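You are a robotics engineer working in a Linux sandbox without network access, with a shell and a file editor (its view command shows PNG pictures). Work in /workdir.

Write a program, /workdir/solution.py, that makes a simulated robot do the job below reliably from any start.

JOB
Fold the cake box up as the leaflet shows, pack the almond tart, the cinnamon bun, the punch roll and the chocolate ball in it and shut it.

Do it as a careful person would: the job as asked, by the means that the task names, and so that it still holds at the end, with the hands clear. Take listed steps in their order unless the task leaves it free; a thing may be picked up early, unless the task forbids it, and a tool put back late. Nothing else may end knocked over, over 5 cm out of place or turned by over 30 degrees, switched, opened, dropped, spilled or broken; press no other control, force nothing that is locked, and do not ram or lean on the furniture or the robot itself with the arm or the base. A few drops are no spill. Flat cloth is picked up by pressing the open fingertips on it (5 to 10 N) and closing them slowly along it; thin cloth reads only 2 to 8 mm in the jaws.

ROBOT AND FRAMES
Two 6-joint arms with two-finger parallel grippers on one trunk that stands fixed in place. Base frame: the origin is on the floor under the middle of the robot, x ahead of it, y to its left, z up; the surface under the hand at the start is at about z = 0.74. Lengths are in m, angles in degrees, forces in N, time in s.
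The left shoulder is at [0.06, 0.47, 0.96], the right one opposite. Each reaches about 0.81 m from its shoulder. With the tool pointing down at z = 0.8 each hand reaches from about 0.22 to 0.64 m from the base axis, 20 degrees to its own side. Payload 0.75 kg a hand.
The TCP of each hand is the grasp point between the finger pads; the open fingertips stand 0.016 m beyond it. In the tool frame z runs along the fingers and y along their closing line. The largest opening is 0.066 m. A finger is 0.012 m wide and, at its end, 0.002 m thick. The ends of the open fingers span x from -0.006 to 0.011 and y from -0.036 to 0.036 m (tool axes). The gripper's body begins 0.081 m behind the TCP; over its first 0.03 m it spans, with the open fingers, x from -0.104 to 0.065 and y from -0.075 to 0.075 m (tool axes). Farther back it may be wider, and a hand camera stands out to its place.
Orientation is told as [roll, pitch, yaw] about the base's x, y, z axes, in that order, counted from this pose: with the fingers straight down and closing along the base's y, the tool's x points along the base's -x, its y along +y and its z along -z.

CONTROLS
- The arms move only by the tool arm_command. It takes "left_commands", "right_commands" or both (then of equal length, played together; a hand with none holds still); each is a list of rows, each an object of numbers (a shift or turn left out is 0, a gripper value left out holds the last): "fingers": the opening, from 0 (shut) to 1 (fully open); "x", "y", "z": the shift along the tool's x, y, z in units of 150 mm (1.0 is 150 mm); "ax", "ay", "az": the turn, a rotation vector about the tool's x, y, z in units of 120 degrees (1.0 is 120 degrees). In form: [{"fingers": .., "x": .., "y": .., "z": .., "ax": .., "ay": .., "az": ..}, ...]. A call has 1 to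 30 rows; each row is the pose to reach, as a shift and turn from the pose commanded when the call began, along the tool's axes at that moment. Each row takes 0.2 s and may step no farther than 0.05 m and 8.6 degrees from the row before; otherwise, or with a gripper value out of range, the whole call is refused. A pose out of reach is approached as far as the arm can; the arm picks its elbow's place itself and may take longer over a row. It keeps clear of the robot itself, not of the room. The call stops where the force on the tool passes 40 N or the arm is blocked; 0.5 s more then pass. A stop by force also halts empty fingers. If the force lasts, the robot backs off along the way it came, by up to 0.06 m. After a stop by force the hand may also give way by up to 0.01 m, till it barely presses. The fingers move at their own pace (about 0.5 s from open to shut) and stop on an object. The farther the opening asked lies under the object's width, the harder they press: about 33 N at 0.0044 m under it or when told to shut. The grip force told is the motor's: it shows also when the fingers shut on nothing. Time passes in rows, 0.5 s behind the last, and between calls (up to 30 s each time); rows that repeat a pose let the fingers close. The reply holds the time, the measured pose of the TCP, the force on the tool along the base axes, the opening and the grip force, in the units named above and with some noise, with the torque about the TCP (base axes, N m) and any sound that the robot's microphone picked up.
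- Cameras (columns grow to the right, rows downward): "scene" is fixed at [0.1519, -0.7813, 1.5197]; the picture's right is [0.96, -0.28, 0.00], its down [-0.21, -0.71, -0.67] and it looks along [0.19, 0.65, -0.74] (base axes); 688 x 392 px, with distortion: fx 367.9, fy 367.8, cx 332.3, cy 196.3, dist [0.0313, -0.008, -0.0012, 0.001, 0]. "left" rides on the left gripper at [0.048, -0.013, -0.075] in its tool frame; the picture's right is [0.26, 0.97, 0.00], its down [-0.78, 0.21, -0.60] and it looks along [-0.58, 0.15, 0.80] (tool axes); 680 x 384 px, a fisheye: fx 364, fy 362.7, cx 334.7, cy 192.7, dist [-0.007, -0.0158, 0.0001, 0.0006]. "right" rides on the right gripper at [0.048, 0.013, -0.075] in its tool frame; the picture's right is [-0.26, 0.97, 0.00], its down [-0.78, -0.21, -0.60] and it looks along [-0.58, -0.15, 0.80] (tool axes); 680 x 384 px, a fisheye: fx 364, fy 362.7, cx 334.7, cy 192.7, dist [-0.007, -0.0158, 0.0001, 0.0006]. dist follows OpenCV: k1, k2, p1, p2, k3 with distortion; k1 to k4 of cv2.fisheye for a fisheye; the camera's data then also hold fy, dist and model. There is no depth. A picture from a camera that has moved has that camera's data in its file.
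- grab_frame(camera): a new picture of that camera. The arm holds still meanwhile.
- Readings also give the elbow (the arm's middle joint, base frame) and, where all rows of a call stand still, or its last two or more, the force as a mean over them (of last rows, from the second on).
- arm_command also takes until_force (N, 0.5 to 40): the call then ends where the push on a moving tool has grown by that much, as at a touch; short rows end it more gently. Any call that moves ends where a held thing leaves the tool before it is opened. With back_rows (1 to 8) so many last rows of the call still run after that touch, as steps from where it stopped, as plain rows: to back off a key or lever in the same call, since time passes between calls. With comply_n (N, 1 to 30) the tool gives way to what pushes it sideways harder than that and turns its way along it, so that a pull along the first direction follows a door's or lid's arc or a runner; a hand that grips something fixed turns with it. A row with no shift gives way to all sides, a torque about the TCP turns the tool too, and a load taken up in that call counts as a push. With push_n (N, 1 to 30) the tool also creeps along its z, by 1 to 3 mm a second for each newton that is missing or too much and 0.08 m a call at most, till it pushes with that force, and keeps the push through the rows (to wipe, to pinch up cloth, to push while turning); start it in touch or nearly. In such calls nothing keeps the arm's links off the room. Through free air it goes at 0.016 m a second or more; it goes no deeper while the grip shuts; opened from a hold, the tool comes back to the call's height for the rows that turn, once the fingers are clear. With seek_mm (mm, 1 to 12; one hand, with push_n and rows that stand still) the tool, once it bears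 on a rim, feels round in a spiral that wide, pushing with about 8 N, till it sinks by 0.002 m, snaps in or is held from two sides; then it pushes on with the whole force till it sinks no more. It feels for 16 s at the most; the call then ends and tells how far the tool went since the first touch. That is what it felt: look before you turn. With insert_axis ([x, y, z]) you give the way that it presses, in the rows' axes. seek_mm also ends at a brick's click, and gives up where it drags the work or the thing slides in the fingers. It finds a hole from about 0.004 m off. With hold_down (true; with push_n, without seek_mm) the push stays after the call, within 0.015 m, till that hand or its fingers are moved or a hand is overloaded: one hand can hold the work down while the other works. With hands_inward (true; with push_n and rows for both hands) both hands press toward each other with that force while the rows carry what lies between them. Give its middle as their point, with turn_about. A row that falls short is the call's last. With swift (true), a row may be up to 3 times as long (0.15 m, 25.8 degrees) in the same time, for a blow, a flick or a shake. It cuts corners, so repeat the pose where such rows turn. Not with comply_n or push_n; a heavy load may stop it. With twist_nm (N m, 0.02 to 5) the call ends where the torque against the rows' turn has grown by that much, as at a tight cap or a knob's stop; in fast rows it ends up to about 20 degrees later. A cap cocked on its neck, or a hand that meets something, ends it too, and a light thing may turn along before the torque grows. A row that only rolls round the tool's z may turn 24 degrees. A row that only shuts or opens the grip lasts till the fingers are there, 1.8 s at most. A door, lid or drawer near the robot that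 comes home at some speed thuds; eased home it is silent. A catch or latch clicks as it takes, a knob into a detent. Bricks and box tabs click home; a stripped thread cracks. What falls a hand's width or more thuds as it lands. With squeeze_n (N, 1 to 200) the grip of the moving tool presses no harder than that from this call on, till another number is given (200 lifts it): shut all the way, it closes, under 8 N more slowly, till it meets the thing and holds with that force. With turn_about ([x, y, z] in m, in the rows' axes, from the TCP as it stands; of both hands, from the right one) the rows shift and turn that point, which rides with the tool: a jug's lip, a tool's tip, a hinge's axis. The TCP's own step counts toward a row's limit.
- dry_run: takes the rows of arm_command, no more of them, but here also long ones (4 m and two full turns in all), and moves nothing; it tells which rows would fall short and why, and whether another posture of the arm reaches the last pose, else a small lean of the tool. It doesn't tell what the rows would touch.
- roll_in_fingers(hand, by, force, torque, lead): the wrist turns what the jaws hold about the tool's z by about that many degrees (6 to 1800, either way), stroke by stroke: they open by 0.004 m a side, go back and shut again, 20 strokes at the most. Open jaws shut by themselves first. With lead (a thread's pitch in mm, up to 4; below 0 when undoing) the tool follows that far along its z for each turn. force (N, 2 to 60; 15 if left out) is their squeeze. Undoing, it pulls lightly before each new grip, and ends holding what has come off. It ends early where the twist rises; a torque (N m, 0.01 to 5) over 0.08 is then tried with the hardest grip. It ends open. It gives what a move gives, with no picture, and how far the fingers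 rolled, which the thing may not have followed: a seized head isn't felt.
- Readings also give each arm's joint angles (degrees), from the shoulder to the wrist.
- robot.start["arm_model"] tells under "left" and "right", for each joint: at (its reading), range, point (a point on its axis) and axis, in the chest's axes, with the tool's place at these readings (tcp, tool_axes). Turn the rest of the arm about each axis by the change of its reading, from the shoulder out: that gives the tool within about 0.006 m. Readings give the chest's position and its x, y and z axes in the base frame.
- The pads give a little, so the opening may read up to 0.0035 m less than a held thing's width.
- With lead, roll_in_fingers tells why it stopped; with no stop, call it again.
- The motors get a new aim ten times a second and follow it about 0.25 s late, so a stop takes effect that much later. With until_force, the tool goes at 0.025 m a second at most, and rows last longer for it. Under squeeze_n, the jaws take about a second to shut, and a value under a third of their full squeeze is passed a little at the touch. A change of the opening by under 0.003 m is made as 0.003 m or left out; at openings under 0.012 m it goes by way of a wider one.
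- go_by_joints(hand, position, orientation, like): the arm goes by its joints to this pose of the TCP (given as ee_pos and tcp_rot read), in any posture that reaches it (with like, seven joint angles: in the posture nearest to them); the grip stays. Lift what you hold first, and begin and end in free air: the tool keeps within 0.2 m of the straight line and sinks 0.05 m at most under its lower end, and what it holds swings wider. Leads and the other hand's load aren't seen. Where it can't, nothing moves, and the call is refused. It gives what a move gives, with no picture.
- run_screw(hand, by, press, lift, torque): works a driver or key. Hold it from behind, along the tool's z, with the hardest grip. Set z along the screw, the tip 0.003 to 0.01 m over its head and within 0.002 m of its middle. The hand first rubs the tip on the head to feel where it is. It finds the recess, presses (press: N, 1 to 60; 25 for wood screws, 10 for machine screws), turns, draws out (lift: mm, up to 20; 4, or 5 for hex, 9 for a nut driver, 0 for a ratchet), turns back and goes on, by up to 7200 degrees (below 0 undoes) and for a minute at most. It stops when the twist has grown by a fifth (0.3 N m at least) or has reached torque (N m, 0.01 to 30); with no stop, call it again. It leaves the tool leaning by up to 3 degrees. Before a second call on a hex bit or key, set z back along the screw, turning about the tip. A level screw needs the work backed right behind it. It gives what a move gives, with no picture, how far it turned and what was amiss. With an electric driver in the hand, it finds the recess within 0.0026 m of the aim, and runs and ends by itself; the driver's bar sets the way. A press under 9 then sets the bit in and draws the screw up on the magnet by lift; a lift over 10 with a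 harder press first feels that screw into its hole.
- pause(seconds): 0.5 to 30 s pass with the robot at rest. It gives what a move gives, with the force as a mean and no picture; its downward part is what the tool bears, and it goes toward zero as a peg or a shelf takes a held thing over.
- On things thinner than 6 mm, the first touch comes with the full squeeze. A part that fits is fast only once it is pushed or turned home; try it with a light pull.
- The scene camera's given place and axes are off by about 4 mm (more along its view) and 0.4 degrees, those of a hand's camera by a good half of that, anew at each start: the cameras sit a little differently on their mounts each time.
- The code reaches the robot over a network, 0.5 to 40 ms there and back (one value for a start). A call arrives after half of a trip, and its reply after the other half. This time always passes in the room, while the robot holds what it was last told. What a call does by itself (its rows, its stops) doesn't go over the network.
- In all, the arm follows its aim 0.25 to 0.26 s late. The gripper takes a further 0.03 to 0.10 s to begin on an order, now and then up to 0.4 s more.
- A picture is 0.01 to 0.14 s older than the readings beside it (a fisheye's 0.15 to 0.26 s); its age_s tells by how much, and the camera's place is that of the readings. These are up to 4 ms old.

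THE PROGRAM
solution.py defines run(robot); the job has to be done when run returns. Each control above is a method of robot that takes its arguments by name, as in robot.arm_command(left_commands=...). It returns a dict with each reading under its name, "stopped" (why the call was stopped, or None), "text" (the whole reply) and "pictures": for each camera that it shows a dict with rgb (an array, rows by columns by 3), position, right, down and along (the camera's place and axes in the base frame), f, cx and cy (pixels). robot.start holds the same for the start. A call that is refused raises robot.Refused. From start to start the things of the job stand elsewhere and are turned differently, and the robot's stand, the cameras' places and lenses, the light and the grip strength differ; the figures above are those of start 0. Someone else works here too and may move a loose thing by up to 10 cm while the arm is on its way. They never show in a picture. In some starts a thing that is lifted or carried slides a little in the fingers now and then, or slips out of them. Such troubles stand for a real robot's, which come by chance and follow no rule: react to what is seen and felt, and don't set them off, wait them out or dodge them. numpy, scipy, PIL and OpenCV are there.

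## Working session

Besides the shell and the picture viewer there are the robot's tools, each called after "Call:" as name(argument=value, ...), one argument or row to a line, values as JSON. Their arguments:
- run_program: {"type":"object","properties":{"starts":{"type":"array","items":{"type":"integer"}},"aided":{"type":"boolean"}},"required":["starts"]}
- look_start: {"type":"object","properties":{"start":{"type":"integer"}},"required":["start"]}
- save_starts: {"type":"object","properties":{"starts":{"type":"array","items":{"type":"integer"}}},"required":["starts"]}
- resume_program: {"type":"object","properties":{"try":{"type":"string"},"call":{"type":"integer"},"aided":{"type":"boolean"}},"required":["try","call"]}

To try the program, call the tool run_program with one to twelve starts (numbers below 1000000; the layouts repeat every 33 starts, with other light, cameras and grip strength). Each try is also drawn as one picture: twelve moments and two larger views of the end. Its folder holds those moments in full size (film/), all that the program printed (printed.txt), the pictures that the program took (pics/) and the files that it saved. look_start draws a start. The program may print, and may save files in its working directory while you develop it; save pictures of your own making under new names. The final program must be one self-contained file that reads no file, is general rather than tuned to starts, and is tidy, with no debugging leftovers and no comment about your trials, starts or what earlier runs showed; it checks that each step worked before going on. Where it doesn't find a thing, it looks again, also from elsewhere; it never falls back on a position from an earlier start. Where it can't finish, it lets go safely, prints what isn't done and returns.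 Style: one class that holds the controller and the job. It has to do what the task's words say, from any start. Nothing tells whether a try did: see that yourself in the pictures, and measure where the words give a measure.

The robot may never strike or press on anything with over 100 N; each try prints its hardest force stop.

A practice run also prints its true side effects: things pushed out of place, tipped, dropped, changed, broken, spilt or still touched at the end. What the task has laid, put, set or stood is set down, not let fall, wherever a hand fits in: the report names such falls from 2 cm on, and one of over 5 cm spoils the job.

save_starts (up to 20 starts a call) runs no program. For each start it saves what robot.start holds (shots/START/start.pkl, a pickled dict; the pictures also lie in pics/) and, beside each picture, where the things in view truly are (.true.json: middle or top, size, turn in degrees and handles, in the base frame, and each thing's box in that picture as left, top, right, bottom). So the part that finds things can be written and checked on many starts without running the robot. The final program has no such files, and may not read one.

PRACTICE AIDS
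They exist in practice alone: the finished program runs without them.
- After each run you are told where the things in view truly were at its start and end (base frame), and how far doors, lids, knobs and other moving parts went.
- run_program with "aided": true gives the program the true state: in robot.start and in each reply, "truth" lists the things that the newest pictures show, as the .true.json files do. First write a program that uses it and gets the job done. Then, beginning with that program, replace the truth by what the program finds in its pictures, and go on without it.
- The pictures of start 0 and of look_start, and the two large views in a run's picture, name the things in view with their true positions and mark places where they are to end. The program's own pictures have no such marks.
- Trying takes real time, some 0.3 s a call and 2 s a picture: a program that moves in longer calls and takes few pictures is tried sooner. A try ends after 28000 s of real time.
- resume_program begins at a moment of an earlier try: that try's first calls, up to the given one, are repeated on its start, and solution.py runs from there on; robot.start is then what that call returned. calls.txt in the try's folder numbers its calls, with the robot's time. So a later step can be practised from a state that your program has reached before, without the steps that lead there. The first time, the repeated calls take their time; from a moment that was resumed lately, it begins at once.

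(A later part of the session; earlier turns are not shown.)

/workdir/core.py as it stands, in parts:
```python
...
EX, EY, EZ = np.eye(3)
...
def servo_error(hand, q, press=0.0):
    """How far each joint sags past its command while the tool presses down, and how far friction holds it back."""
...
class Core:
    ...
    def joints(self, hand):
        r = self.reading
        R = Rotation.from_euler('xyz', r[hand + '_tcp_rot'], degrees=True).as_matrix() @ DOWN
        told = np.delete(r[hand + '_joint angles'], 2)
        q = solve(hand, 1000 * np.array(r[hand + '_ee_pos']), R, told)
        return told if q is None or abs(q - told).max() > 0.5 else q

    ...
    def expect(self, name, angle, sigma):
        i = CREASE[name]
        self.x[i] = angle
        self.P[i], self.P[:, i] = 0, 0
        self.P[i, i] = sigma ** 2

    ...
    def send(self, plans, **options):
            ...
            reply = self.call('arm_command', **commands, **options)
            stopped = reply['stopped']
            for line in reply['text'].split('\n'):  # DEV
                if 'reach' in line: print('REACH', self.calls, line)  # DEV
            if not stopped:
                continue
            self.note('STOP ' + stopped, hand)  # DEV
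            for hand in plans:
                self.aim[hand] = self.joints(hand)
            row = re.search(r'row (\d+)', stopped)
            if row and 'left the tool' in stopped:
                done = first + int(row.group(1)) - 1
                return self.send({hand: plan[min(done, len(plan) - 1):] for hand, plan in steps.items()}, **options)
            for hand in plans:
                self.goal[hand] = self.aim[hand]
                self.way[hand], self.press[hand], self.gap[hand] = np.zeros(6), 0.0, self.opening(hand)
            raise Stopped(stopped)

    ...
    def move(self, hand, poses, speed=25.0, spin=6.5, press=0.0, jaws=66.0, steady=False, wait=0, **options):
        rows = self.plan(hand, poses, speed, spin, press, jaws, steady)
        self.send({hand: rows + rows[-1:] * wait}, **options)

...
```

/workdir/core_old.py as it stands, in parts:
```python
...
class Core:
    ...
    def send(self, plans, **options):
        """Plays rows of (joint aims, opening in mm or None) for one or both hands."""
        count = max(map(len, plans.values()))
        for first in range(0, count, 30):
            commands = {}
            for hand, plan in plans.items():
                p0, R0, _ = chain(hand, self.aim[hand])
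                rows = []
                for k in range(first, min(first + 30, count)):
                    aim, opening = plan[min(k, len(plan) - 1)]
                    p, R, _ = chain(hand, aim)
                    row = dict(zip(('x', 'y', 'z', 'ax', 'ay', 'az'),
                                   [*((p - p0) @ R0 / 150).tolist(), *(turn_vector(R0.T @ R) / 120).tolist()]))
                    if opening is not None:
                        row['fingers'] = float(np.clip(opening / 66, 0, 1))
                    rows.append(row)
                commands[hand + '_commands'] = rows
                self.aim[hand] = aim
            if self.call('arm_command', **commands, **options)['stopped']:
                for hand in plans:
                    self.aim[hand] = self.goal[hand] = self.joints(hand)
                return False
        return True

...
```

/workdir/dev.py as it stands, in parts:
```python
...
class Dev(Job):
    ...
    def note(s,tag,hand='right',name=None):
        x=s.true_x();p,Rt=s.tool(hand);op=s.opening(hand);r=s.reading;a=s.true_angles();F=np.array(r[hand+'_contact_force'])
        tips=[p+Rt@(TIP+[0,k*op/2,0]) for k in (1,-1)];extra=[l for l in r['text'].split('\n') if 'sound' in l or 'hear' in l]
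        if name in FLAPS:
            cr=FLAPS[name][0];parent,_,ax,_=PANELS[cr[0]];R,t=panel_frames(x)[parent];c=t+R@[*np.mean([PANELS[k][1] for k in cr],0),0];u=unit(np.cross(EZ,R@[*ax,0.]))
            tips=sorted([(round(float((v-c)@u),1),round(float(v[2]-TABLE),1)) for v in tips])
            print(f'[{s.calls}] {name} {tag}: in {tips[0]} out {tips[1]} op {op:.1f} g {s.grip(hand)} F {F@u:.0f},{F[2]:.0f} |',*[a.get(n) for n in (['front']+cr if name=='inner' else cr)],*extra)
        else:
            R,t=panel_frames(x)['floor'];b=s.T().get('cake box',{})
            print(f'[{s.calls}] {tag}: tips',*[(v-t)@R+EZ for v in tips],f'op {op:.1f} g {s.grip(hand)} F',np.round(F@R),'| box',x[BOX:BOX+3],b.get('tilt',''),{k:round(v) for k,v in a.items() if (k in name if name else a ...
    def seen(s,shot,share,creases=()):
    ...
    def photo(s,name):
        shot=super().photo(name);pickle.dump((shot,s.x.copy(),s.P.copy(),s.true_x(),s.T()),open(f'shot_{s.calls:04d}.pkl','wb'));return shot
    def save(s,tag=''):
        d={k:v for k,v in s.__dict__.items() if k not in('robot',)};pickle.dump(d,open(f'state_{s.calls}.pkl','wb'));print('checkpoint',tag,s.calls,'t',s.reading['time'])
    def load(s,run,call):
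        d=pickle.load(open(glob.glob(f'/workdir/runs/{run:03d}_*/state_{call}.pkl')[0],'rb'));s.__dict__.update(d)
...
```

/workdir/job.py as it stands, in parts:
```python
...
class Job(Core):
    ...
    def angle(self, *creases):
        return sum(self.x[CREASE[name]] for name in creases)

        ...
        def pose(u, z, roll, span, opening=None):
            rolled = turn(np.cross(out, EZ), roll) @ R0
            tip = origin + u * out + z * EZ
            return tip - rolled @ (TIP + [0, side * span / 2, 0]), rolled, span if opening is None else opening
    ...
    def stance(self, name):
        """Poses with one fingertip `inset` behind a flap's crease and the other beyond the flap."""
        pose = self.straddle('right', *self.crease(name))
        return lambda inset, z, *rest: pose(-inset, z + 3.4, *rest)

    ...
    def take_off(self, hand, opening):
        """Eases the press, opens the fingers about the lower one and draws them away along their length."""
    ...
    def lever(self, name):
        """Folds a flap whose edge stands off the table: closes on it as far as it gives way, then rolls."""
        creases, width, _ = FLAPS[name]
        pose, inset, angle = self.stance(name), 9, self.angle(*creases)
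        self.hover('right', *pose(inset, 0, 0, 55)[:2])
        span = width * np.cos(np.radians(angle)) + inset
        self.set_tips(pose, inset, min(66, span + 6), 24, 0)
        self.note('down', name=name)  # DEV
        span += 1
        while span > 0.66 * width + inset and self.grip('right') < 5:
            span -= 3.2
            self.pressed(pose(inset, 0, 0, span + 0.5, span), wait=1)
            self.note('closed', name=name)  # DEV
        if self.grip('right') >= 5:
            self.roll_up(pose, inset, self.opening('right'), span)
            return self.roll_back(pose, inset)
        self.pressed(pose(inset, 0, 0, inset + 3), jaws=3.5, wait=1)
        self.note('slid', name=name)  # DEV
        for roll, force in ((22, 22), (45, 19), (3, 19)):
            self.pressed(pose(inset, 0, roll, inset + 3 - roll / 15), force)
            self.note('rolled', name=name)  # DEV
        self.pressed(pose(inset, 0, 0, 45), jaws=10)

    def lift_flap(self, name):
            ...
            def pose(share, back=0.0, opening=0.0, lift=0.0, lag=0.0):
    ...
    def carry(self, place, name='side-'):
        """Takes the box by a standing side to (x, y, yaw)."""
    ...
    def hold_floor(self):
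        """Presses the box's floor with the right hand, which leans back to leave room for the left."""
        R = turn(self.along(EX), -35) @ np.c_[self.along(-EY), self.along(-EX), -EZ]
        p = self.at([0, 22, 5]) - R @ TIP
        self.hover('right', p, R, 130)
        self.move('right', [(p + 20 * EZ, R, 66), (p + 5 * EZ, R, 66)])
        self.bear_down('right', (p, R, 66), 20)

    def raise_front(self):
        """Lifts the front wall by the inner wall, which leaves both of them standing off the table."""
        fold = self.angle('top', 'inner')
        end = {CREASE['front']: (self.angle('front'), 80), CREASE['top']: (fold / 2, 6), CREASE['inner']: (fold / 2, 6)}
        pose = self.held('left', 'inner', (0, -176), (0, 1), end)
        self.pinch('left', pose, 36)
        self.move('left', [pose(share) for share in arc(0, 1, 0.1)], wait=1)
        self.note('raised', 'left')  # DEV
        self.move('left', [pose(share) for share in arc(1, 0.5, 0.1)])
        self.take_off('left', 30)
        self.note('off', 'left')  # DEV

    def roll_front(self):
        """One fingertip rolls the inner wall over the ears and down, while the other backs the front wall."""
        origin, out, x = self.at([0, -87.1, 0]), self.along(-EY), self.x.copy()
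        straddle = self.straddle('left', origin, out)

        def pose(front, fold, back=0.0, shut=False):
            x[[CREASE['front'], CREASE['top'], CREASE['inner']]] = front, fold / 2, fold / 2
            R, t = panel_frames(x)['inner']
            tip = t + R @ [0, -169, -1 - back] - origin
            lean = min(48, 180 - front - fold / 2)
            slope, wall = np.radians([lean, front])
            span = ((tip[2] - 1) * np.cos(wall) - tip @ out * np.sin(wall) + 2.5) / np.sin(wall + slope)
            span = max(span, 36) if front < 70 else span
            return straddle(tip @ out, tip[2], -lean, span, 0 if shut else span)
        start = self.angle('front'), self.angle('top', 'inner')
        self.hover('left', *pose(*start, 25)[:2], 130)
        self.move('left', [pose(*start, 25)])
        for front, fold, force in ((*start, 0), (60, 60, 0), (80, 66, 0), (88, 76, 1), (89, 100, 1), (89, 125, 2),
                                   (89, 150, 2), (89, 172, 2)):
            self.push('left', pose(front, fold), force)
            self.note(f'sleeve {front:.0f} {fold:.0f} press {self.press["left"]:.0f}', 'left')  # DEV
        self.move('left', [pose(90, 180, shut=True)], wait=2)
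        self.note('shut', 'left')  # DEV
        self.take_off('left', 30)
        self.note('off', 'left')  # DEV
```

```bash
cd /workdir && cut -c1-420 runs/045_start28/printed.txt | head -14; ls runs/045_start28/ runs/045_start28/pics runs/045_start28/film | head -80
```

```text
[443] sleeve 36 42 press 0: tips [   1.  -162.6   32.6] [   0.9 -138.4   59.6] op 36.2 g 0.1 F [ 5. -5.  3.] | box [ 336.4 -133.   179.8] 0 {'front': 36, 'inner': 49, 'side+': 84, 'side-': 80, 'ear+': 82, 'ear-': 76, 'heel+': -37, 'heel-': -20}
[444] sleeve 60 60 press 0: tips [   0.3 -126.5   45.4] [   0.1 -102.2   72.3] op 36.2 g 0.1 F [ 3. -5.  4.] | box [ 336.4 -133.   179.8] 0 {'front': 58, 'inner': 69, 'side+': 84, 'side-': 80, 'ear+': 85, 'ear-': 82, 'heel+': -37, 'heel-': -20}
[445] sleeve 80 66 press 0: tips [ -0.4 -98.9  44.3] [ -0.6 -74.6  71.2] op 36.2 g 0.5 F [ 6. -8.  4.] | box [ 336.4 -133.   179.8] 0 {'front': 76, 'top': 3, 'inner': 77, 'side+': 84, 'side-': 80, 'ear+': 88, 'ear-': 87, 'heel+': -37, 'heel-': -20}
[446] sleeve 88 76 press 1: tips [ -1.3 -92.1  33.2] [ -1.5 -63.   65.5] op 43.5 g 0.2 F [ 4. -8.  3.] | box [ 336.4 -133.   179.8] 0 {'front': 84, 'top': 4, 'inner': 83, 'side+': 84, 'side-': 80, 'ear+': 89, 'ear-': 90, 'heel+': -37, 'heel-': -20}
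[447] STOP stopped in row 3 (left hand): the held thing left the tool; the commanded pose is now the measured one: tips [ -1.9 -88.2  31.5] [ -2.3 -58.8  57.5] op 39.2 g 1.0 F [-1.  1.  1.] | box [ 336.4 -133.   179.8] 0 {'front': 91, 'top': 5, 'inner': 90, 'side+': 84, 'side-': 83, 'ear+': 99, 'ear-': 97, 'heel+': -37, 'heel-': -20}
[451] sleeve 89 100 press 13: tips [ -0.6 -90.3  30.5] [ -1.  -61.5  56.1] op 38.6 g 0.4 F [-1.  2.  2.] | box [ 336.8 -135.   179.3] 0 {'front': 88, 'top': 5, 'inner': 96, 'side+': 84, 'side-': 83, 'ear+': 89, 'ear-': 89, 'heel+': -37, 'heel-': -20}
[455] sleeve 89 125 press 17: tips [  1.3 -91.1  32.3] [  1.1 -63.7  47.4] op 31.3 g 1.3 F [ 2. -4.  6.] | box [ 337.2 -135.   179.4] 0 {'front': 90, 'top': 8, 'inner': 111, 'side+': 84, 'side-': 84, 'ear+': 90, 'ear-': 90, 'heel+': -37, 'heel-': -20}
[459] STOP stopped in row 2 (left hand): the held thing left the tool; the commanded pose is now the measured one: tips [  0.9 -88.6  33.8] [  1.  -67.4  40. ] op 22.1 g 5.9 F [-2.  3.  0.] | box [ 336.8 -133.   180. ] 0 {'front': 90, 'top': 12, 'inner': 124, 'side+': 86, 'side-': 86, 'ear+': 90, 'ear-': 90, 'heel+': -37, 'heel-': -20}
[460] sleeve 89 150 press 17: tips [  1.5 -88.8  33.8] [  1.4 -68.1  39.9] op 21.6 g 4.7 F [ 1. -4.  4.] | box [ 337.4 -132.5  179.7] 0 {'front': 90, 'top': 13, 'inner': 125, 'side+': 86, 'side-': 86, 'ear+': 90, 'ear-': 90, 'heel+': -37, 'heel-': -20}
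[464] STOP stopped in row 2 (left hand): the held thing left the tool; the commanded pose is now the measured one: tips [  1.  -88.6  33.7] [  0.9 -78.2  34.7] op 10.5 g 3.9 F [-2.  3.  1.] | box [ 338.6 -133.8  179.7] 0 {'front': 90, 'top': 40, 'inner': 127, 'side+': 88, 'side-': 88, 'ear+': 90, 'ear-': 90, 'heel+': -37, 'heel-': -20}
[465] sleeve 89 172 press 17: tips [  1.  -88.6  32.5] [  1.  -78.3  33.5] op 10.3 g 5.0 F [-6.  7.  5.] | box [ 338.6 -134.1  179.7] 0 {'front': 90, 'top': 41, 'inner': 127, 'side+': 88, 'side-': 88, 'ear+': 90, 'ear-': 90, 'heel+': -37, 'heel-': -20}
[466] shut: tips [  1.6 -87.8  36.3] [  1.5 -82.7  36.3] op 5.1 g 29.4 F [  9. -18.  -1.] | box [ 337.8 -133.1  179.3] 1 {'front': 90, 'top': 52, 'inner': 127, 'side+': 88, 'side-': 88, 'ear+': 90, 'ear-': 90, 'heel+': -37, 'heel-': -20}
[467] off: tips [ -0.2 -96.3 129.4] [ -0.5 -66.3 131.6] op 30.0 g 0.0 F [-1.  1. -4.] | box [ 338.7 -132.6  179.2] 0 {'front': 51, 'top': 24, 'inner': 72, 'side+': 88, 'side-': 88, 'ear+': 86, 'ear-': 86, 'heel+': -37, 'heel-': -20}
checkpoint  470 t 571.3
runs/045_start28/:
calls.txt
film
film.png
pics
printed.txt
shot_0468.pkl
shot_0470.pkl
solution.py
state_470.pkl

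runs/045_start28/film:
00_301s.png
01_318s.png
02_353s.png
03_372s.png
04_392s.png
05_414s.png
06_459s.png
07_484s.png
08_510s.png
09_537s.png
10_570s.png
11_571s.png

runs/045_start28/pics:
523_scene.json
523_scene.png
525_left.json
525_left.png
```

```bash
cd /workdir && for r in runs/03[6-9]* runs/04[0-4]*; do echo == $r; grep -h "inner rolled\|inner slid\|sleeve\|shut:\|raised" $r/printed.txt | sed -e 's/tips.*op/op/' -e 's/| box.*{/{/' -e "s/, 'side.*//" | cut -c1-140 | head -24; done
```

```text
== runs/036_start28
== runs/037_start28
== runs/038_start28
[312] inner rolled: in (-6.9, 3.0) out (50.2, 16.6) op 58.6 g 13.2 F 5,24 | -0.1 8.2 9.7
[313] inner rolled: in (-5.6, 3.3) out (43.9, 30.4) op 56.4 g 6.6 F 1,21 | -0.1 13.9 21.0
[330] inner rolled: in (-7.9, 2.9) out (47.4, 15.6) op 56.7 g 5.2 F 2,23 | -0.1 4.7 26.3
[331] inner rolled: in (-8.0, 3.4) out (40.2, 29.5) op 54.8 g 3.0 F -1,22 | -0.1 10.5 38.9
[332] inner rolled: in (-6.4, 3.9) out (30.5, 39.5) op 51.3 g 0.1 F -1,16 | -0.0 11.4 54.9
[348] inner rolled: in (-9.2, 2.9) out (43.1, 14.8) op 53.7 g 4.9 F 2,22 | -0.1 3.2 38.4
[349] inner rolled: in (-9.2, 3.3) out (35.7, 28.1) op 51.3 g 0.1 F -3,23 | -0.1 11.0 49.9
[350] inner rolled: in (-7.7, 4.1) out (26.9, 37.7) op 48.3 g 1.7 F -2,15 | -0.0 9.5 64.7
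[375] inner slid: in (-11.4, 2.8) out (3.2, 2.8) op 14.6 g 7.1 F 4,27 | -0.1 12.7 73.8
[376] inner rolled: in (-11.3, 3.1) out (1.9, 6.1) op 13.5 g 6.0 F 3,22 | -0.1 29.6 73.9
[377] inner rolled: in (-11.3, 3.3) out (-0.9, 9.0) op 11.9 g 4.2 F -2,23 | -0.1 55.8 64.6
[378] inner rolled: in (-8.8, 3.8) out (-1.7, 10.9) op 10.0 g 2.6 F 1,11 | -0.1 56.3 74.1
== runs/039_start28
[405] raised: op': 15
[416] sleeve: op': 35, 'inner': 35
[417] sleeve: op': 39, 'inner': 32
[418] sleeve: op': 42, 'inner': 29
[419] sleeve: op': 40, 'inner': 31
[420] sleeve: op': 51, 'inner': 27
== runs/040_start28
[412] sleeve 38 42: op': 26, 'inner': 22
[413] sleeve 50 80: op': 34, 'inner': 31
[414] sleeve 62 95: op': 40, 'inner': 37
[415] sleeve 72 102: op': 40, 'inner': 36
[416] sleeve 81 105: op': 40, 'inner': 36
[417] sleeve 85 120: op': 43, 'inner': 32
[418] sleeve 87 140: op': 46, 'inner': 29
[419] sleeve 88 160: op': 43, 'inner': 34
[420] sleeve 89 175: op': 45, 'inner': 29
[421] shut: op': 51, 'inner': 23
== runs/041_start28
[412] sleeve 38 42 press 0: op': 26, 'inner': 22
[415] sleeve 44 72 press -0: op': 31, 'inner': 27
[419] sleeve 52 92 press 3: op': 46, 'inner': 43
[423] sleeve 62 104 press 15: op': 46, 'inner': 42
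[427] sleeve 72 106 press 16: op': 47, 'inner': 41
[431] sleeve 80 108 press 19: op': 51, 'inner': 37
[435] sleeve 85 120 press 23: op': 57, 'inner': 29
[439] sleeve 87 140 press 22: op': 57, 'inner': 28
[443] sleeve 88 160 press 19: op': 54, 'inner': 32
[447] sleeve 89 175 press 15: op': 46, 'inner': 40
[448] shut: op': 66, 'inner': 11
== runs/042_start28
[296] inner rolled: in (-9.8, 2.9) out (49.8, 17.1) op 61.3 g 6.8 F 7,26 | -0.1 9.2 9.5
[297] inner rolled: in (-7.2, 3.3) out (43.7, 31.1) op 58.1 g 6.5 F 3,22 | -0.1 13.8 22.1
[298] inner rolled: in (-3.2, 3.4) out (32.9, 38.7) op 50.5 g 0.0 F 6,14 | -1.4 1.5 12.8
[318] inner rolled: in (-9.1, 2.9) out (47.6, 16.4) op 58.3 g 8.2 F 0,28 | -0.1 4.2 26.2
[319] inner rolled: in (-9.2, 3.4) out (40.4, 30.3) op 56.4 g 2.0 F -4,22 | -0.1 11.6 37.2
[320] inner rolled: in (2.1, 3.6) out (38.7, 39.5) op 51.3 g 0.1 F 2,14 | -1.7 -4.3 23.9
[339] inner rolled: in (-11.9, 2.8) out (43.7, 15.7) op 57.0 g 0.4 F -0,26 | -0.1 4.7 36.5
[340] inner rolled: in (-12.2, 3.4) out (35.0, 29.0) op 53.7 g 0.2 F -5,22 | -0.0 10.3 50.8
[341] inner rolled: in (-10.1, 3.8) out (25.5, 38.0) op 49.4 g 0.0 F -3,18 | -0.0 11.6 65.5
[361] inner slid: in (-12.4, 2.6) out (2.7, 2.5) op 15.1 g 8.8 F 2,25 | -0.1 13.9 76.0
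[362] inner rolled: in (-12.7, 3.2) out (-0.6, 8.0) op 13.0 g 7.9 F 1,26 | -0.1 57.0 60.0
[363] inner rolled: in (-12.1, 3.8) out (-6.0, 9.6) op 8.4 g 2.9 F -2,22 | -0.1 77.9 68.3
[364] inner rolled: in (-10.2, 2.7) out (1.4, 3.4) op 11.6 g 1.6 F 1,10 | -0.0 49.2 45.6
[391] raised: op': 18, 'inner': -2
[397] sleeve 38 42 press 0: op': 34, 'inner': 17
[401] sleeve 44 72 press -4: op': 41, 'inner': 23
[405] sleeve 52 92 press -2: op': 56, 'inner': 36
[409] sleeve 62 104 press 4: op': 66, 'inner': 43
[410] sleeve 72 106 press 10: op': 68, 'inner': 45
[411] sleeve 80 108 press 10: op': 66, 'inner': 46
[415] sleeve 85 120 press 26: op': 58, 'inner': 54
[419] sleeve 87 140 press 25: op 29.4 g 17.3 F [-1. -3. 28.] {'front': 84, 'inner': 110
[423] sleeve 88 160 press 22: op': -18, 'inner': 127
[427] sleeve 89 175 press 18: op': -12, 'inner': 122
== runs/043_start28
== runs/044_start28
[346] inner rolled: in (-8.5, 3.0) out (49.8, 16.4) op 59.9 g 9.8 F 1,26 | -0.1 9.0 9.4
[347] inner rolled: in (-7.4, 3.5) out (43.6, 31.2) op 58.1 g 3.6 F -3,22 | -0.1 14.7 21.6
[348] inner rolled: in (-3.4, 4.3) out (34.6, 41.1) op 52.9 g 2.1 F 1,15 | -0.0 14.4 36.8
[365] inner rolled: in (-10.4, 2.8) out (47.5, 16.2) op 59.4 g 1.4 F 2,27 | -0.1 6.4 24.7
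[366] inner rolled: in (-10.5, 3.4) out (39.9, 30.5) op 57.2 g 1.9 F -1,22 | -0.1 12.1 37.9
[367] inner rolled: in (2.1, 4.2) out (38.6, 39.8) op 51.0 g 0.1 F 0,17 | -0.8 0.6 24.5
[385] inner rolled: in (-8.7, 2.7) out (43.0, 15.0) op 53.2 g 0.1 F 1,26 | -0.1 4.8 37.8
[386] inner rolled: in (-8.8, 3.3) out (35.1, 27.5) op 50.2 g 0.7 F -3,23 | -0.1 8.2 53.8
[387] inner rolled: in (-7.5, 4.1) out (25.8, 36.1) op 46.2 g 0.1 F -0,17 | -0.0 11.1 67.8
[407] inner slid: in (-8.3, 2.7) out (4.9, 2.6) op 13.2 g 2.6 F 2,26 | -0.1 11.8 70.1
[408] inner rolled: in (-8.0, 3.1) out (2.1, 7.0) op 10.8 g 1.5 F -2,25 | -0.1 13.6 96.4
[409] inner rolled: in (-6.5, 4.1) out (-1.7, 8.8) op 6.7 g 0.0 F -1,18 | -0.0 4.1 127.1
[410] inner rolled: in (-6.0, 3.0) out (4.5, 3.7) op 10.5 g 0.0 F -0,12 | -0.0 2.8 84.8
[437] raised: op': -2, 'inner': 17
[443] sleeve 36 42 press 0: op 36.2 g 0.1 F [ 4. -6.  2.] {'front': 36, 'inner': 49
[446] sleeve 60 60 press -2: op': 2, 'inner': 70
[450] sleeve 80 66 press -2: op': 4, 'inner': 80
[451] sleeve 88 76 press 5: op': 4, 'inner': 86
[455] sleeve 89 100 press -1: op': 6, 'inner': 105
[459] sleeve 89 125 press 1: op': 8, 'inner': 124
```

```bash
cd /workdir && python3 - <<'E'
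s=open('core.py').read()
s=s.replace("""                self.aim[hand] = self.joints(hand)
            row =""","""                self.goal[hand], q = self.goal[hand], self.joints(hand)
                self.aim[hand] = q - servo_error(hand, q)[0]
            row =""").replace("self.goal[hand], q = self.goal[hand], self.joints(hand)","q = self.joints(hand)")
s=s.replace("                self.goal[hand] = self.aim[hand]\n","                self.goal[hand] = self.joints(hand)\n")
open('core.py','w').write(s)
s=open('job.py').read()
s=s.replace("""        self.move('left', [pose(90, 180, shut=True)], wait=2)
        self.note('shut', 'left')  # DEV
""","""        p, R, _ = pose(90, 180)
        self.move('left', [(p + 5 * EZ, R, 0)], wait=2, squeeze_n=14)
        self.note('shut', 'left')  # DEV
        for k in (1, 2, 3, 4):
            self.move('left', [(p + (5 - 2 * k) * EZ, R, 0)], press=8 * k, wait=1)
            self.note('down', 'left')  # DEV
            print(self.reading['text'][:60], [l for l in self.reading['text'].split('\\n') if not l.startswith(('left', 'right', 'chest', 'time'))])  # DEV
        self.move('left', [(p, R, 0)], press=0, wait=1)
""")
open('job.py','w').write(s)
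E
```

```text
(no output)
```

Call:
resume_program(
  try="044_start28",
  call=439,
  aided=true,
)

```text
start 28: the program ran to its end; ended at 574 s after 31 calls; force stops 0; side effects: none; picture: runs/046_start28/film.png
truly, at the start (base frame, m): cake box middle [0.349, -0.249, 0.741], turned 167.0 degrees; almond tart middle [0.412, 0.036, 0.752], turned 81.0 degrees; cake box inside top [0.349, -0.25, 0.742], turned 167.0 degrees; cinnamon bun middle [0.583, 0.078, 0.753], turned -101.0 degrees; punch roll middle [0.266, 0.167, 0.752], turned 53.0 degrees; chocolate ball middle [0.298, 0.084, 0.756], turned -142.0 degrees; cake box right side middle [0.242, -0.225, 0.741], turned to -0.0 degrees (shut 90.0, open 0.0); cake box front wall middle [0.374, -0.138, 0.741], turned to -0.0 degrees (shut 90.0, open 0.0); cake box back wall middle [0.324, -0.359, 0.741], turned to -0.0 degrees (shut 90.0, open 0.0); cake box left side middle [0.456, -0.273, 0.741], turned to -0.0 degrees (shut 90.0, open 0.0); cake box right front ear middle [0.267, -0.113, 0.741], turned to -0.0 degrees (shut 90.0, open 0.0); cake box inner wall middle [0.386, -0.083, 0.741], turned to -0.0 degrees (shut 90.0, open 0.0); cake box wall top middle [0.38, -0.111, 0.741], turned to -0.0 degrees (shut 90.0, open 0.0); cake box right back ear middle [0.218, -0.334, 0.741], turned to 0.0 degrees (shut 90.0, open 0.0); cake box left front ear middle [0.481, -0.162, 0.741], turned to -0.0 degrees (shut 90.0, open 0.0); cake box left back ear middle [0.431, -0.382, 0.741], turned to 0.0 degrees (shut 90.0, open 0.0)
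truly, at the end (base frame, m): cake box middle [0.333, -0.114, 0.741], turned -179.0 degrees; almond tart middle [0.413, 0.05, 0.752], turned 73.0 degrees; cake box inside top [0.333, -0.115, 0.742], turned -179.0 degrees; cinnamon bun middle [0.583, 0.078, 0.753], turned -101.0 degrees; punch roll middle [0.266, 0.167, 0.752], turned 53.0 degrees; chocolate ball middle [0.298, 0.084, 0.756], turned -142.0 degrees; cake box inner wall middle [0.331, -0.017, 0.798], turned to 71.3 degrees (shut 90.0, open 0.0); cake box back wall middle [0.336, -0.227, 0.741], turned to -0.1 degrees (shut 90.0, open 0.0); cake box wall top middle [0.331, 0.006, 0.784], turned to 30.4 degrees (shut 90.0, open 0.0); cake box front wall middle [0.331, -0.011, 0.761], turned to 51.5 degrees (shut 90.0, open 0.0); cake box left side middle [0.418, -0.112, 0.767], turned to 88.2 degrees (shut 90.0, open 0.0); cake box left front ear middle [0.387, -0.026, 0.768], turned to 86.5 degrees (shut 90.0, open 0.0); cake box right front ear middle [0.276, -0.029, 0.768], turned to 86.6 degrees (shut 90.0, open 0.0); cake box right side middle [0.249, -0.116, 0.767], turned to 88.2 degrees (shut 90.0, open 0.0); cake box left back ear middle [0.43, -0.223, 0.766], turned to -19.7 degrees (shut 90.0, open 0.0); cake box right back ear middle [0.235, -0.223, 0.766], turned to -36.6 degrees (shut 90.0, open 0.0)
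truly, parts that move: cake box right side turns from 90 (shut) to 0 (open) degrees: -0 at the start, -0 to 88.2 on the way, 88.2 at the end; cake box front wall turns from 90 (shut) to 0 (open) degrees: -0 at the start, -0 to 91.2 on the way, 51.5 at the end; cake box back wall turns from 90 (shut) to 0 (open) degrees: -0 at the start, -0.1 to 0.8 on the way, -0.1 at the end; cake box left side turns from 90 (shut) to 0 (open) degrees: -0 at the start, -0 to 88.2 on the way, 88.2 at the end; cake box right front ear turns from 90 (shut) to 0 (open) degrees: -0 at the start, -0 to 99.2 on the way, 86.6 at the end; cake box inner wall turns from 90 (shut) to 0 (open) degrees: -0 at the start, -0 to 126.6 on the way, 71.3 at the end; cake box wall top turns from 90 (shut) to 0 (open) degrees: -0 at the start, -1.5 to 55.8 on the way, 30.4 at the end; cake box right back ear turns from 90 (shut) to 0 (open) degrees: 0 at the start, -36.6 to 0 on the way, -36.6 at the end
[  0.4 -89.7  28.8] [  0.4 -69.2  34.7] op 21.3 g 1.3 F [ 1. -3.  5.] | box [ 336.4 -133.   179.8] 0 {'front': 90, 'top': 24, 'inner': 123, 'side+': 87, 'side-': 87, 'ear+': 90, 'ear-': 90, 'heel+': -37, 'heel-': -20}
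[456] STOP stopped in row 4 (left hand): the held thing left the tool; the commanded pose is now the measured one: tips [  0.3 -88.5  26.7] [  0.3 -78.2  27.5] op 10.3 g 3.8 F [-2.  6.  1.] | box [ 336.4 -132.5  179.7] 0 {'front': 90, 'top': 44, 'inner': 126, 'side+': 88, 'side-': 88, 'ear+': 90, 'ear-': 90, 'heel+': -37, 'heel-': -20}
[460] sleeve 89 172 press -2: tips [  0.5 -88.4  26. ] [  0.5 -77.1  27. ] op 11.3 g 2.7 F [-4.  6.  2.] | box [ 336.2 -132.   180. ] 0 {'front': 90, 'top': 42, 'inner': 126, 'side+': 88, 'side-': 88, 'ear+': 90, 'ear-': 90, 'heel+': -37, 'heel-': -20}
[461] shut: tips [ -0.1 -88.   27.4] [ -0.1 -82.6  27.3] op 5.4 g 15.0 F [  8. -15.  -1.] | box [ 335.2 -131.1  180.7] 0 {'front': 90, 'top': 53, 'inner': 126, 'side+': 88, 'side-': 88, 'ear+': 90, 'ear-': 90, 'heel+': -37, 'heel-': -20}
[462] down: tips [  0.1 -88.2  26. ] [  0.1 -82.8  25.9] op 5.4 g 15.1 F [ 1. -4.  7.] | box [ 335.2 -130.9  180.7] 0 {'front': 90, 'top': 54, 'inner': 125, 'side+': 88, 'side-': 88, 'ear+': 90, 'ear-': 90, 'heel+': -37, 'heel-': -20}
time: 565.8
left_ee_pos: [0.3379, -0.0475, 0.7806]
left_tcp_ []
[463] down: tips [  0.2 -88.3  26. ] [  0.2 -82.9  25.9] op 5.4 g 15.6 F [ 5. -8.  9.] | box [ 335.2 -130.9  180.7] 0 {'front': 90, 'top': 54, 'inner': 125, 'side+': 88, 'side-': 88, 'ear+': 90, 'ear-': 90, 'heel+': -37, 'heel-': -20}
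time: 566.9
left_ee_pos: [0.3378, -0.0474, 0.7806]
left_tcp_ []
[464] down: tips [  0.2 -88.1  25.8] [  0.2 -82.7  25.8] op 5.4 g 15.6 F [ 1. -2. 19.] | box [ 335.2 -130.9  180.7] 0 {'front': 90, 'top': 55, 'inner': 125, 'side+': 88, 'side-': 88, 'ear+': 90, 'ear-': 90, 'heel+': -37, 'heel-': -20}
time: 568.0
left_ee_pos: [0.3378, -0.0475, 0.7805]
left_tcp_ []
[465] down: tips [  0.6 -88.6  16.5] [  0.6 -82.9  16.4] op 5.7 g 14.3 F [-4.  5. 19.] | box [ 334.8 -131.   180.6] 0 {'front': 90, 'top': 56, 'inner': 124, 'side+': 88, 'side-': 88, 'ear+': 90, 'ear-': 90, 'heel+': -37, 'heel-': -20}
time: 569.7
left_ee_pos: [0.3372, -0.0473, 0.7711]
left_tcp_ []
[467] off: tips [ -0.7 -84.   94. ] [ -0.2 -54.3  94.5] op 29.7 g 0.1 F [-2.  2. -4.] | box [ 333.3 -114.1  181.3] 0 {'front': 52, 'top': 30, 'inner': 71, 'side+': 88, 'side-': 88, 'ear+': 87, 'ear-': 86, 'heel+': -37, 'heel-': -20}
checkpoint  470 t 574.1
```

```bash
cd /workdir && python3 - <<'E'
s=open('job.py').read()
s=s.replace("pose, inset, angle = self.stance(name), 9, self.angle(*creases)","pose, inset, angle = self.stance(name), 5 + 4 * len(creases), self.angle(*creases)")
s=s.replace("tip = t + R @ [0, -169, -1 - back] - origin","tip = t + R @ [0, -160 - fold / 11, -1 - back] - origin")
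a=s.index("        p, R, _ = pose(90, 180)")
b=s.index("        self.take_off('left', 30)\n        self.note('off', 'left')  # DEV\n",a)
s=s[:a]+"""        self.move('left', [pose(90, 180, shut=True)], wait=2)
        self.note('shut', 'left')  # DEV
"""+s[b:]
open('job.py','w').write(s)
s=open('dev.py').read()
s=s.replace("extra=[l for l in r['text'].split('\\n') if 'sound' in l or 'hear' in l]","extra=[l for l in r['text'].split('\\n') if not l.startswith(('left','right','chest','time','stopped'))]")
s=s.replace("{k:round(v) for k,v in a.items() if (k in name if name else abs(v)>2)}","' '.join(f'{k} {v:.0f}' for k,v in a.items() if (k in name if name else abs(v)>2 and k not in getattr(s,'quiet',())))")
open('dev.py','w').write(s)
E
cat > solution.py <<'E'
import sys;sys.path.insert(0,'/workdir')
from dev import *
def run(robot):
    s=Dev(robot);s.load(44,297);s.quiet=('heel+','heel-')
    s.lift_flap('inner');s.save()
    s.carry(np.array([335,-135,180.]));s.save()
    s.hold_floor();s.note('hold');s.save()
    s.raise_front();s.save()
    s.expect('front',36,3);s.expect('top',21,3);s.expect('inner',21,3)
    s.roll_front();s.photo('scene');s.photo('left');s.save()
E
```

```text
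(no output)
```

Call:
resume_program(
  try="044_start28",
  call=297,
  aided=true,
)

```text
start 28: the program ran to its end; ended at 551 s after 156 calls; force stops 1, the hardest at 44 N; side effects: cake box is still touched; picture: runs/047_start28/film.png
truly, at the start (base frame, m): cake box middle [0.349, -0.249, 0.741], turned 167.0 degrees; almond tart middle [0.412, 0.036, 0.752], turned 81.0 degrees; cake box inside top [0.349, -0.25, 0.742], turned 167.0 degrees; cinnamon bun middle [0.583, 0.078, 0.753], turned -101.0 degrees; punch roll middle [0.266, 0.167, 0.752], turned 53.0 degrees; chocolate ball middle [0.298, 0.084, 0.756], turned -142.0 degrees; cake box right side middle [0.242, -0.225, 0.741], turned to -0.0 degrees (shut 90.0, open 0.0); cake box front wall middle [0.374, -0.138, 0.741], turned to -0.0 degrees (shut 90.0, open 0.0); cake box back wall middle [0.324, -0.359, 0.741], turned to -0.0 degrees (shut 90.0, open 0.0); cake box left side middle [0.456, -0.273, 0.741], turned to -0.0 degrees (shut 90.0, open 0.0); cake box right front ear middle [0.267, -0.113, 0.741], turned to -0.0 degrees (shut 90.0, open 0.0); cake box inner wall middle [0.386, -0.083, 0.741], turned to -0.0 degrees (shut 90.0, open 0.0); cake box wall top middle [0.38, -0.111, 0.741], turned to -0.0 degrees (shut 90.0, open 0.0); cake box right back ear middle [0.218, -0.334, 0.741], turned to 0.0 degrees (shut 90.0, open 0.0); cake box left front ear middle [0.481, -0.162, 0.741], turned to -0.0 degrees (shut 90.0, open 0.0); cake box left back ear middle [0.431, -0.382, 0.741], turned to 0.0 degrees (shut 90.0, open 0.0)
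truly, at the end (base frame, m): cake box middle [0.335, -0.135, 0.741], turned 180.0 degrees; almond tart middle [0.412, 0.042, 0.752], turned 77.0 degrees; cake box inside top [0.335, -0.136, 0.742], turned 180.0 degrees; cinnamon bun middle [0.583, 0.078, 0.753], turned -101.0 degrees; punch roll middle [0.266, 0.167, 0.752], turned 53.0 degrees; chocolate ball middle [0.298, 0.084, 0.756], turned -142.0 degrees; cake box inner wall middle [0.336, -0.037, 0.801], turned to 39.6 degrees (shut 90.0, open 0.0); cake box wall top middle [0.336, -0.016, 0.784], turned to 52.9 degrees (shut 90.0, open 0.0); cake box back wall middle [0.335, -0.248, 0.741], turned to 0.0 degrees (shut 90.0, open 0.0); cake box left side middle [0.419, -0.135, 0.767], turned to 89.4 degrees (shut 90.0, open 0.0); cake box right side middle [0.252, -0.135, 0.767], turned to 89.5 degrees (shut 90.0, open 0.0); cake box front wall middle [0.336, -0.031, 0.761], turned to 50.8 degrees (shut 90.0, open 0.0); cake box left front ear middle [0.39, -0.049, 0.767], turned to 87.5 degrees (shut 90.0, open 0.0); cake box right front ear middle [0.281, -0.049, 0.767], turned to 87.5 degrees (shut 90.0, open 0.0); cake box left back ear middle [0.428, -0.246, 0.767], turned to -19.7 degrees (shut 90.0, open 0.0); cake box right back ear middle [0.235, -0.241, 0.767], turned to -36.7 degrees (shut 90.0, open 0.0)
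truly, parts that move: cake box right side turns from 90 (shut) to 0 (open) degrees: -0 at the start, -0 to 89.5 on the way, 89.5 at the end; cake box front wall turns from 90 (shut) to 0 (open) degrees: -0 at the start, -0.3 to 90.7 on the way, 50.8 at the end; cake box back wall turns from 90 (shut) to 0 (open) degrees: -0 at the start, -0.6 to 0.2 on the way, 0 at the end; cake box left side turns from 90 (shut) to 0 (open) degrees: -0 at the start, -0 to 91.6 on the way, 89.4 at the end; cake box right front ear turns from 90 (shut) to 0 (open) degrees: -0 at the start, -34.5 to 160.4 on the way, 87.5 at the end; cake box inner wall turns from 90 (shut) to 0 (open) degrees: -0 at the start, -1.2 to 75 on the way, 39.6 at the end; cake box wall top turns from 90 (shut) to 0 (open) degrees: -0 at the start, -1.1 to 93.4 on the way, 52.9 at the end; cake box right back ear turns from 90 (shut) to 0 (open) degrees: 0 at the start, -36.9 to 0 on the way, -36.7 at the end
0.2] op 30.0 g 0.0 F [-1. -0. -4.] | box [ 334.7 -135.2  179.6] 0 front 36 top 27 inner 15 side+ 85 side- 80 ear+ 82 ear- 76 stops so far: 1, the hardest at 44 N
checkpoint  429 t 521.9
[433] sleeve 36 42 press 0: tips [   0.9 -162.3   28.9] [   0.7 -138.2   55.6] op 35.9 g 0.0 F [ 4. -6.  2.] | box [ 335.3 -135.1  179.9] 0 front 36 top 28 inner 16 side+ 85 side- 80 ear+ 82 ear- 76 stops so far: 1, the hardest at 44 N
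[434] sleeve 60 60 press 0: tips [  -0.2 -128.3   42.9] [  -0.4 -104.2   69.5] op 35.9 g 0.1 F [ 4. -7.  3.] | box [ 335.3 -135.1  179.9] 0 front 60 top 39 inner 25 side+ 84 side- 80 ear+ 85 ear- 82 stops so far: 1, the hardest at 44 N
[435] sleeve 80 66 press 0: tips [ -0.3 -99.2  45.1] [ -0.4 -77.3  69.4] op 32.7 g 0.0 F [ 4. -8.  4.] | box [ 335.3 -135.   179.9] 0 front 77 top 45 inner 30 side+ 84 side- 80 ear+ 88 ear- 87 stops so far: 1, the hardest at 44 N
[437] sleeve 88 76 press 2: tips [ -0.4 -91.5  35.8] [ -0.8 -64.7  65.6] op 40.0 g 1.0 F [ 3. -6.  5.] | box [ 335.3 -135.   179.9] 0 front 85 top 47 inner 34 side+ 84 side- 81 ear+ 89 ear- 96 stops so far: 1, the hardest at 44 N
[440] sleeve 89 100 press 5: tips [ -1.2 -89.   27.2] [ -1.3 -59.2  53.3] op 39.7 g 0.7 F [ 2. -4.  5.] | box [ 335.2 -135.1  180. ] 0 front 91 top 55 inner 46 side+ 86 side- 87 ear+ 94 ear- 99 stops so far: 1, the hardest at 44 N
[442] sleeve 89 125 press 4: tips [  0.4 -90.2  25.5] [  0.3 -59.8  42. ] op 34.6 g 0.4 F [ 2. -4.  4.] | box [ 335.4 -135.   179.8] 0 front 89 top 68 inner 56 side+ 88 side- 88 ear+ 90 ear- 90 stops so far: 1, the hardest at 44 N
[444] sleeve 89 150 press 4: tips [  0.5 -90.5  23.8] [  0.4 -66.7  30.6] op 24.8 g 1.1 F [ 2. -5.  3.] | box [ 335.4 -134.9  179.8] 0 front 88 top 84 inner 64 side+ 89 side- 89 ear+ 90 ear- 90 stops so far: 1, the hardest at 44 N
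[448] sleeve 89 172 press 8: tips [  0.2 -88.9  23.5] [  0.1 -75.2  24.8] op 13.8 g 8.7 F [  5. -10.   7.] | box [ 335.4 -135.   179.8] 0 front 89 top 93 inner 72 side+ 90 side- 90 ear+ 90 ear- 90 stops so far: 1, the hardest at 44 N
[449] shut: tips [  0.  -88.6  24.7] [  0.  -75.4  25. ] op 13.2 g 28.9 F [  6. -14.   4.] | box [ 335.4 -135.   179.8] 0 front 89 top 92 inner 73 side+ 90 side- 90 ear+ 90 ear- 90 stops so far: 1, the hardest at 44 N
[450] off: tips [  1.2 -98.3  98.1] [  1.2 -68.1  99.6] op 30.2 g 0.0 F [-1.  4. -4.] | box [ 335.4 -135.   179.8] 0 front 51 top 53 inner 40 side+ 90 side- 89 ear+ 88 ear- 88 stops so far: 1, the hardest at 44 N
checkpoint  453 t 551.1
```

```bash
cd /workdir && cut -c1-200 runs/047_start28/printed.txt | sed -e 's/stops so far.*//' | head -64
```

```text
[300] see right 0.88 box [ 365.4 -217.2  187. ] err [-0.8 -0.7 -0.1] {'top': (0, 0), 'inner': (0, 0), 'ear-': (73, 76), 'heel-': (-26, -20)} 
[303] see right 1.00 box [ 365.  -217.2  186.8] err [-1.2 -0.7 -0.3] {'ear-': (73, 76), 'heel-': (-26, -20)} 
[310] inner down: in (-10.5, 2.5) out (55.4, 0.7) op 65.9 g 0.2 F -4,27 | -0.0 0.5 -0.0
[311] inner squeeze: in (-9.6, 2.4) out (52.5, 0.6) op 62.1 g 14.5 F 1,28 | -0.0 0.7 -0.0
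REACH 312 right hand out of reach, approached as far as the arm can: row 1 (row 1: the arm can't take that pose from this posture; short by 0.0 m and 4.0 degrees)
[313] inner squeeze: in (-5.9, 2.9) out (52.9, 1.5) op 58.9 g 0.0 F 0,0 | -0.0 0.6 0.4
[314] inner squeeze: in (-3.3, 2.8) out (52.6, 1.6) op 55.9 g 2.6 F 1,2 | -0.0 0.7 0.5
[316] STOP stopped in row 4 (right hand): the force on the tool passed its limit at 44 N (the readings are from after the stop); the commanded pose is now the measured one: tips [   2.6 -186.4   17. ]
[321] see right 0.86 box [ 366.  -221.7  186.9] err [-0.7 -0.3  0.1] {'top': (1, 1), 'inner': (1, 0), 'heel-': (-26, -20)} [150.0, 124.0, 70.0, 58.0, 50.0, 49.0, 65.0]
[324] see right 1.00 box [ 365.7 -221.8  186.6] err [-1.1 -0.5 -0.2] {'heel-': (-26, -20)} 
[331] inner down: in (-8.9, 2.5) out (56.9, 0.7) op 65.9 g 0.0 F -3,26 | -0.0 1.0 0.5 
[332] inner squeeze: in (-8.8, 2.6) out (52.4, 0.8) op 61.3 g 11.7 F 3,27 | -0.1 1.0 0.5 
[333] inner rolled: in (-9.0, 2.7) out (49.8, 16.7) op 60.5 g 9.1 F 2,26 | -0.1 9.4 10.0 
[334] inner rolled: in (-7.9, 3.5) out (43.5, 31.5) op 58.6 g 3.6 F -0,20 | -0.0 14.8 22.2 
[335] STOP stopped in row 4 (right hand): the held thing left the tool; the commanded pose is now the measured one: tips [   0.8 -183.1   41.5] [   0.6 -145.2    4.1] op 53.2 g 0.0 F [2. 1. 2.] | box 
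[336] inner rolled: in (4.1, 3.8) out (40.9, 40.0) op 51.6 g 0.1 F 1,18 | -0.2 -0.8 11.2 
[343] see right 0.84 box [ 366.5 -228.7  186.6] err [-0.5 -0.1  0.1] {'top': (4, -1), 'inner': (4, 10), 'heel-': (-26, -20)} [145.0, 141.0, 66.0, -30.0, -85.0, -97.0, 42.0]
[346] see right 1.00 box [ 366.3 -229.   186.4] err [-0.7 -0.5 -0.2] {'top': (5, -1), 'inner': (4, 10), 'heel-': (-26, -20)} 
[353] inner down: in (-8.3, 2.4) out (57.6, 1.2) op 65.9 g 0.1 F -2,28 | -0.1 0.5 10.3 
[354] inner squeeze: in (-8.0, 2.4) out (51.7, 0.9) op 59.7 g 7.6 F 3,30 | -0.1 0.6 10.5 
[355] inner rolled: in (-8.2, 2.8) out (48.8, 16.1) op 58.6 g 4.7 F 1,25 | -0.1 4.2 24.4 
[356] inner rolled: in (-6.7, 3.3) out (42.2, 29.8) op 55.6 g 4.4 F -3,20 | -0.1 9.5 36.7 
[357] inner rolled: in (-2.9, 4.0) out (33.7, 39.4) op 51.0 g 1.6 F 2,16 | -0.0 11.6 49.4 
[364] see right 0.80 box [ 362.8 -232.5  185.3] err [-2.5  0.1 -0.5] {'top': (10, 1), 'inner': (10, 21), 'heel-': (-26, -20)} [101.0, 167.0, 157.0, 140.0, 20.0, 72.0, 74.0]
[372] inner down: in (-14.5, 2.6) out (51.1, 1.9) op 65.6 g 0.2 F -1,23 | -0.0 1.3 20.7 
[373] inner closed: in (-14.6, 2.6) out (47.2, 1.6) op 61.8 g 3.0 F 5,23 | -0.0 1.3 20.8 
[374] inner closed: in (-14.6, 2.5) out (47.0, 1.7) op 61.6 g 11.1 F 5,24 | -0.0 0.9 21.6 
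[375] inner rolled: in (-14.6, 2.9) out (43.0, 16.1) op 59.1 g 4.6 F 4,25 | -0.1 4.1 37.1 
[376] inner rolled: in (-14.8, 3.2) out (33.8, 29.2) op 55.1 g 0.4 F -2,24 | -0.1 10.1 51.9 
[377] inner rolled: in (-13.8, 3.8) out (22.8, 39.0) op 50.8 g 0.1 F -3,18 | -0.0 12.2 67.5 
[384] see right 0.81 box [ 362.  -234.8  185.8] err [-2.9 -0.3 -0.2] {'top': (15, 1), 'inner': (16, 31), 'heel-': (-26, -20)} [76.0, 68.0, 154.0, 176.0, 182.0, 67.0, 67.0]
[392] inner down: in (-15.7, 2.6) out (49.9, 2.3) op 65.6 g 0.0 F 1,23 | -0.0 0.8 30.6 
[393] inner closed: in (-15.7, 2.6) out (41.3, 1.9) op 57.0 g 1.8 F 4,23 | -0.0 1.2 33.3 
[394] inner closed: in (-15.6, 2.6) out (38.1, 1.9) op 53.7 g 2.2 F 5,23 | -0.0 2.5 37.7 
[395] inner closed: in (-15.5, 2.5) out (35.0, 2.0) op 50.5 g 1.3 F 5,23 | -0.0 3.6 41.8 
[396] inner closed: in (-15.7, 2.2) out (31.3, 1.7) op 47.0 g 2.0 F 4,24 | -0.0 4.7 45.3 
[397] inner slid: in (-15.4, 2.6) out (3.2, 2.5) op 18.6 g 8.1 F 4,25 | -0.0 13.6 75.0 
[398] inner rolled: in (-15.4, 3.2) out (-0.4, 9.2) op 16.2 g 5.4 F -0,24 | -0.0 51.9 62.4 
[399] inner rolled: in (-15.9, 3.7) out (-6.7, 12.5) op 12.7 g 0.0 F -3,24 | -0.0 73.6 63.9 
[400] inner rolled: in (-12.9, 2.9) out (1.4, 3.8) op 14.3 g 3.5 F -0,10 | -0.0 49.4 46.2 
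[406] see right 0.82 box [ 361.9 -251.9  185.8] err [-3.2 -0.  -0.4] {'top': (35, 35), 'inner': (36, 37), 'heel-': (-26, -20)} [63.0, 63.0, 53.0, 33.0, 72.0, 133.0, 151.0]
checkpoint  406 t 488.0
[411] pinched: tips [-81.9  -0.   36.9] [-82.7  -0.   36.9] op 0.8 g 29.1 F [-2. -1.  0.] | box [ 363.3 -250.6  185.8] 0 top 35 inner 37 side+ 89 side- 92 ear+ 81 ear- 74 
[412] carried: tips [-82.1   0.1  36.4] [-82.9   0.1  36.4] op 0.8 g 29.2 F [1. 2. 4.] | box [ 334.1 -136.4  179.9] 0 top 35 inner 37 side+ 89 side- 92 ear+ 81 ear- 74 
[417] see right 0.82 box [ 333.2 -135.3  179.7] err [-0.5  0.9 -0.1] {'heel-': (-24, -20)} 
checkpoint  417 t 503.6
[421] hold: tips [-34.2  23.3   6.7] [31.7 23.   6.1] op 65.9 g 0.7 F [ 4.  6. 19.] | box [ 334.6 -135.5  179.7] 0 top 35 inner 37 side+ 89 side- 91 ear+ 81 ear- 74 
checkpoint  421 t 509.9
[426] pinched: tips [   1.5 -153.7   33.8] [   1.5 -152.9   34. ] op 0.8 g 29.0 F [-4.  5.  0.] | box [ 334.6 -135.2  179.7] 0 top 35 inner 36 side+ 89 side- 91 ear+ 81 ear- 74 
[427] raised: tips [  0.4 -97.6  88.4] [  0.4 -96.8  88.4] op 0.8 g 29.4 F [  8. -17.  -0.] | box [ 334.6 -135.2  179.7] 0 front 78 top 17 side+ 85 side- 80 ear+ 88 ear- 87 
[429] off: tips [   0.8 -150.   146.1] [   0.9 -120.3  150.2] op 30.0 g 0.0 F [-1. -0. -4.] | box [ 334.7 -135.2  179.6] 0 front 36 top 27 inner 15 side+ 85 side- 80 ear+ 82 ear- 76 
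checkpoint  429 t 521.9
[433] sleeve 36 42 press 0: tips [   0.9 -162.3   28.9] [   0.7 -138.2   55.6] op 35.9 g 0.0 F [ 4. -6.  2.] | box [ 335.3 -135.1  179.9] 0 front 36 top 28 inner 16 side+ 85 side- 80 ear+ 82 ear- 76 s
[434] sleeve 60 60 press 0: tips [  -0.2 -128.3   42.9] [  -0.4 -104.2   69.5] op 35.9 g 0.1 F [ 4. -7.  3.] | box [ 335.3 -135.1  179.9] 0 front 60 top 39 inner 25 side+ 84 side- 80 ear+ 85 ear- 82 s
[435] sleeve 80 66 press 0: tips [ -0.3 -99.2  45.1] [ -0.4 -77.3  69.4] op 32.7 g 0.0 F [ 4. -8.  4.] | box [ 335.3 -135.   179.9] 0 front 77 top 45 inner 30 side+ 84 side- 80 ear+ 88 ear- 87 stops s
[437] sleeve 88 76 press 2: tips [ -0.4 -91.5  35.8] [ -0.8 -64.7  65.6] op 40.0 g 1.0 F [ 3. -6.  5.] | box [ 335.3 -135.   179.9] 0 front 85 top 47 inner 34 side+ 84 side- 81 ear+ 89 ear- 96 stops s
[440] sleeve 89 100 press 5: tips [ -1.2 -89.   27.2] [ -1.3 -59.2  53.3] op 39.7 g 0.7 F [ 2. -4.  5.] | box [ 335.2 -135.1  180. ] 0 front 91 top 55 inner 46 side+ 86 side- 87 ear+ 94 ear- 99 stops 
[442] sleeve 89 125 press 4: tips [  0.4 -90.2  25.5] [  0.3 -59.8  42. ] op 34.6 g 0.4 F [ 2. -4.  4.] | box [ 335.4 -135.   179.8] 0 front 89 top 68 inner 56 side+ 88 side- 88 ear+ 90 ear- 90 stops 
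[444] sleeve 89 150 press 4: tips [  0.5 -90.5  23.8] [  0.4 -66.7  30.6] op 24.8 g 1.1 F [ 2. -5.  3.] | box [ 335.4 -134.9  179.8] 0 front 88 top 84 inner 64 side+ 89 side- 89 ear+ 90 ear- 90 stops 
[448] sleeve 89 172 press 8: tips [  0.2 -88.9  23.5] [  0.1 -75.2  24.8] op 13.8 g 8.7 F [  5. -10.   7.] | box [ 335.4 -135.   179.8] 0 front 89 top 93 inner 72 side+ 90 side- 90 ear+ 90 ear- 90 sto
[449] shut: tips [  0.  -88.6  24.7] [  0.  -75.4  25. ] op 13.2 g 28.9 F [  6. -14.   4.] | box [ 335.4 -135.   179.8] 0 front 89 top 92 inner 73 side+ 90 side- 90 ear+ 90 ear- 90 
[450] off: tips [  1.2 -98.3  98.1] [  1.2 -68.1  99.6] op 30.2 g 0.0 F [-1.  4. -4.] | box [ 335.4 -135.   179.8] 0 front 51 top 53 inner 40 side+ 90 side- 89 ear+ 88 ear- 88 
checkpoint  453 t 551.1
```

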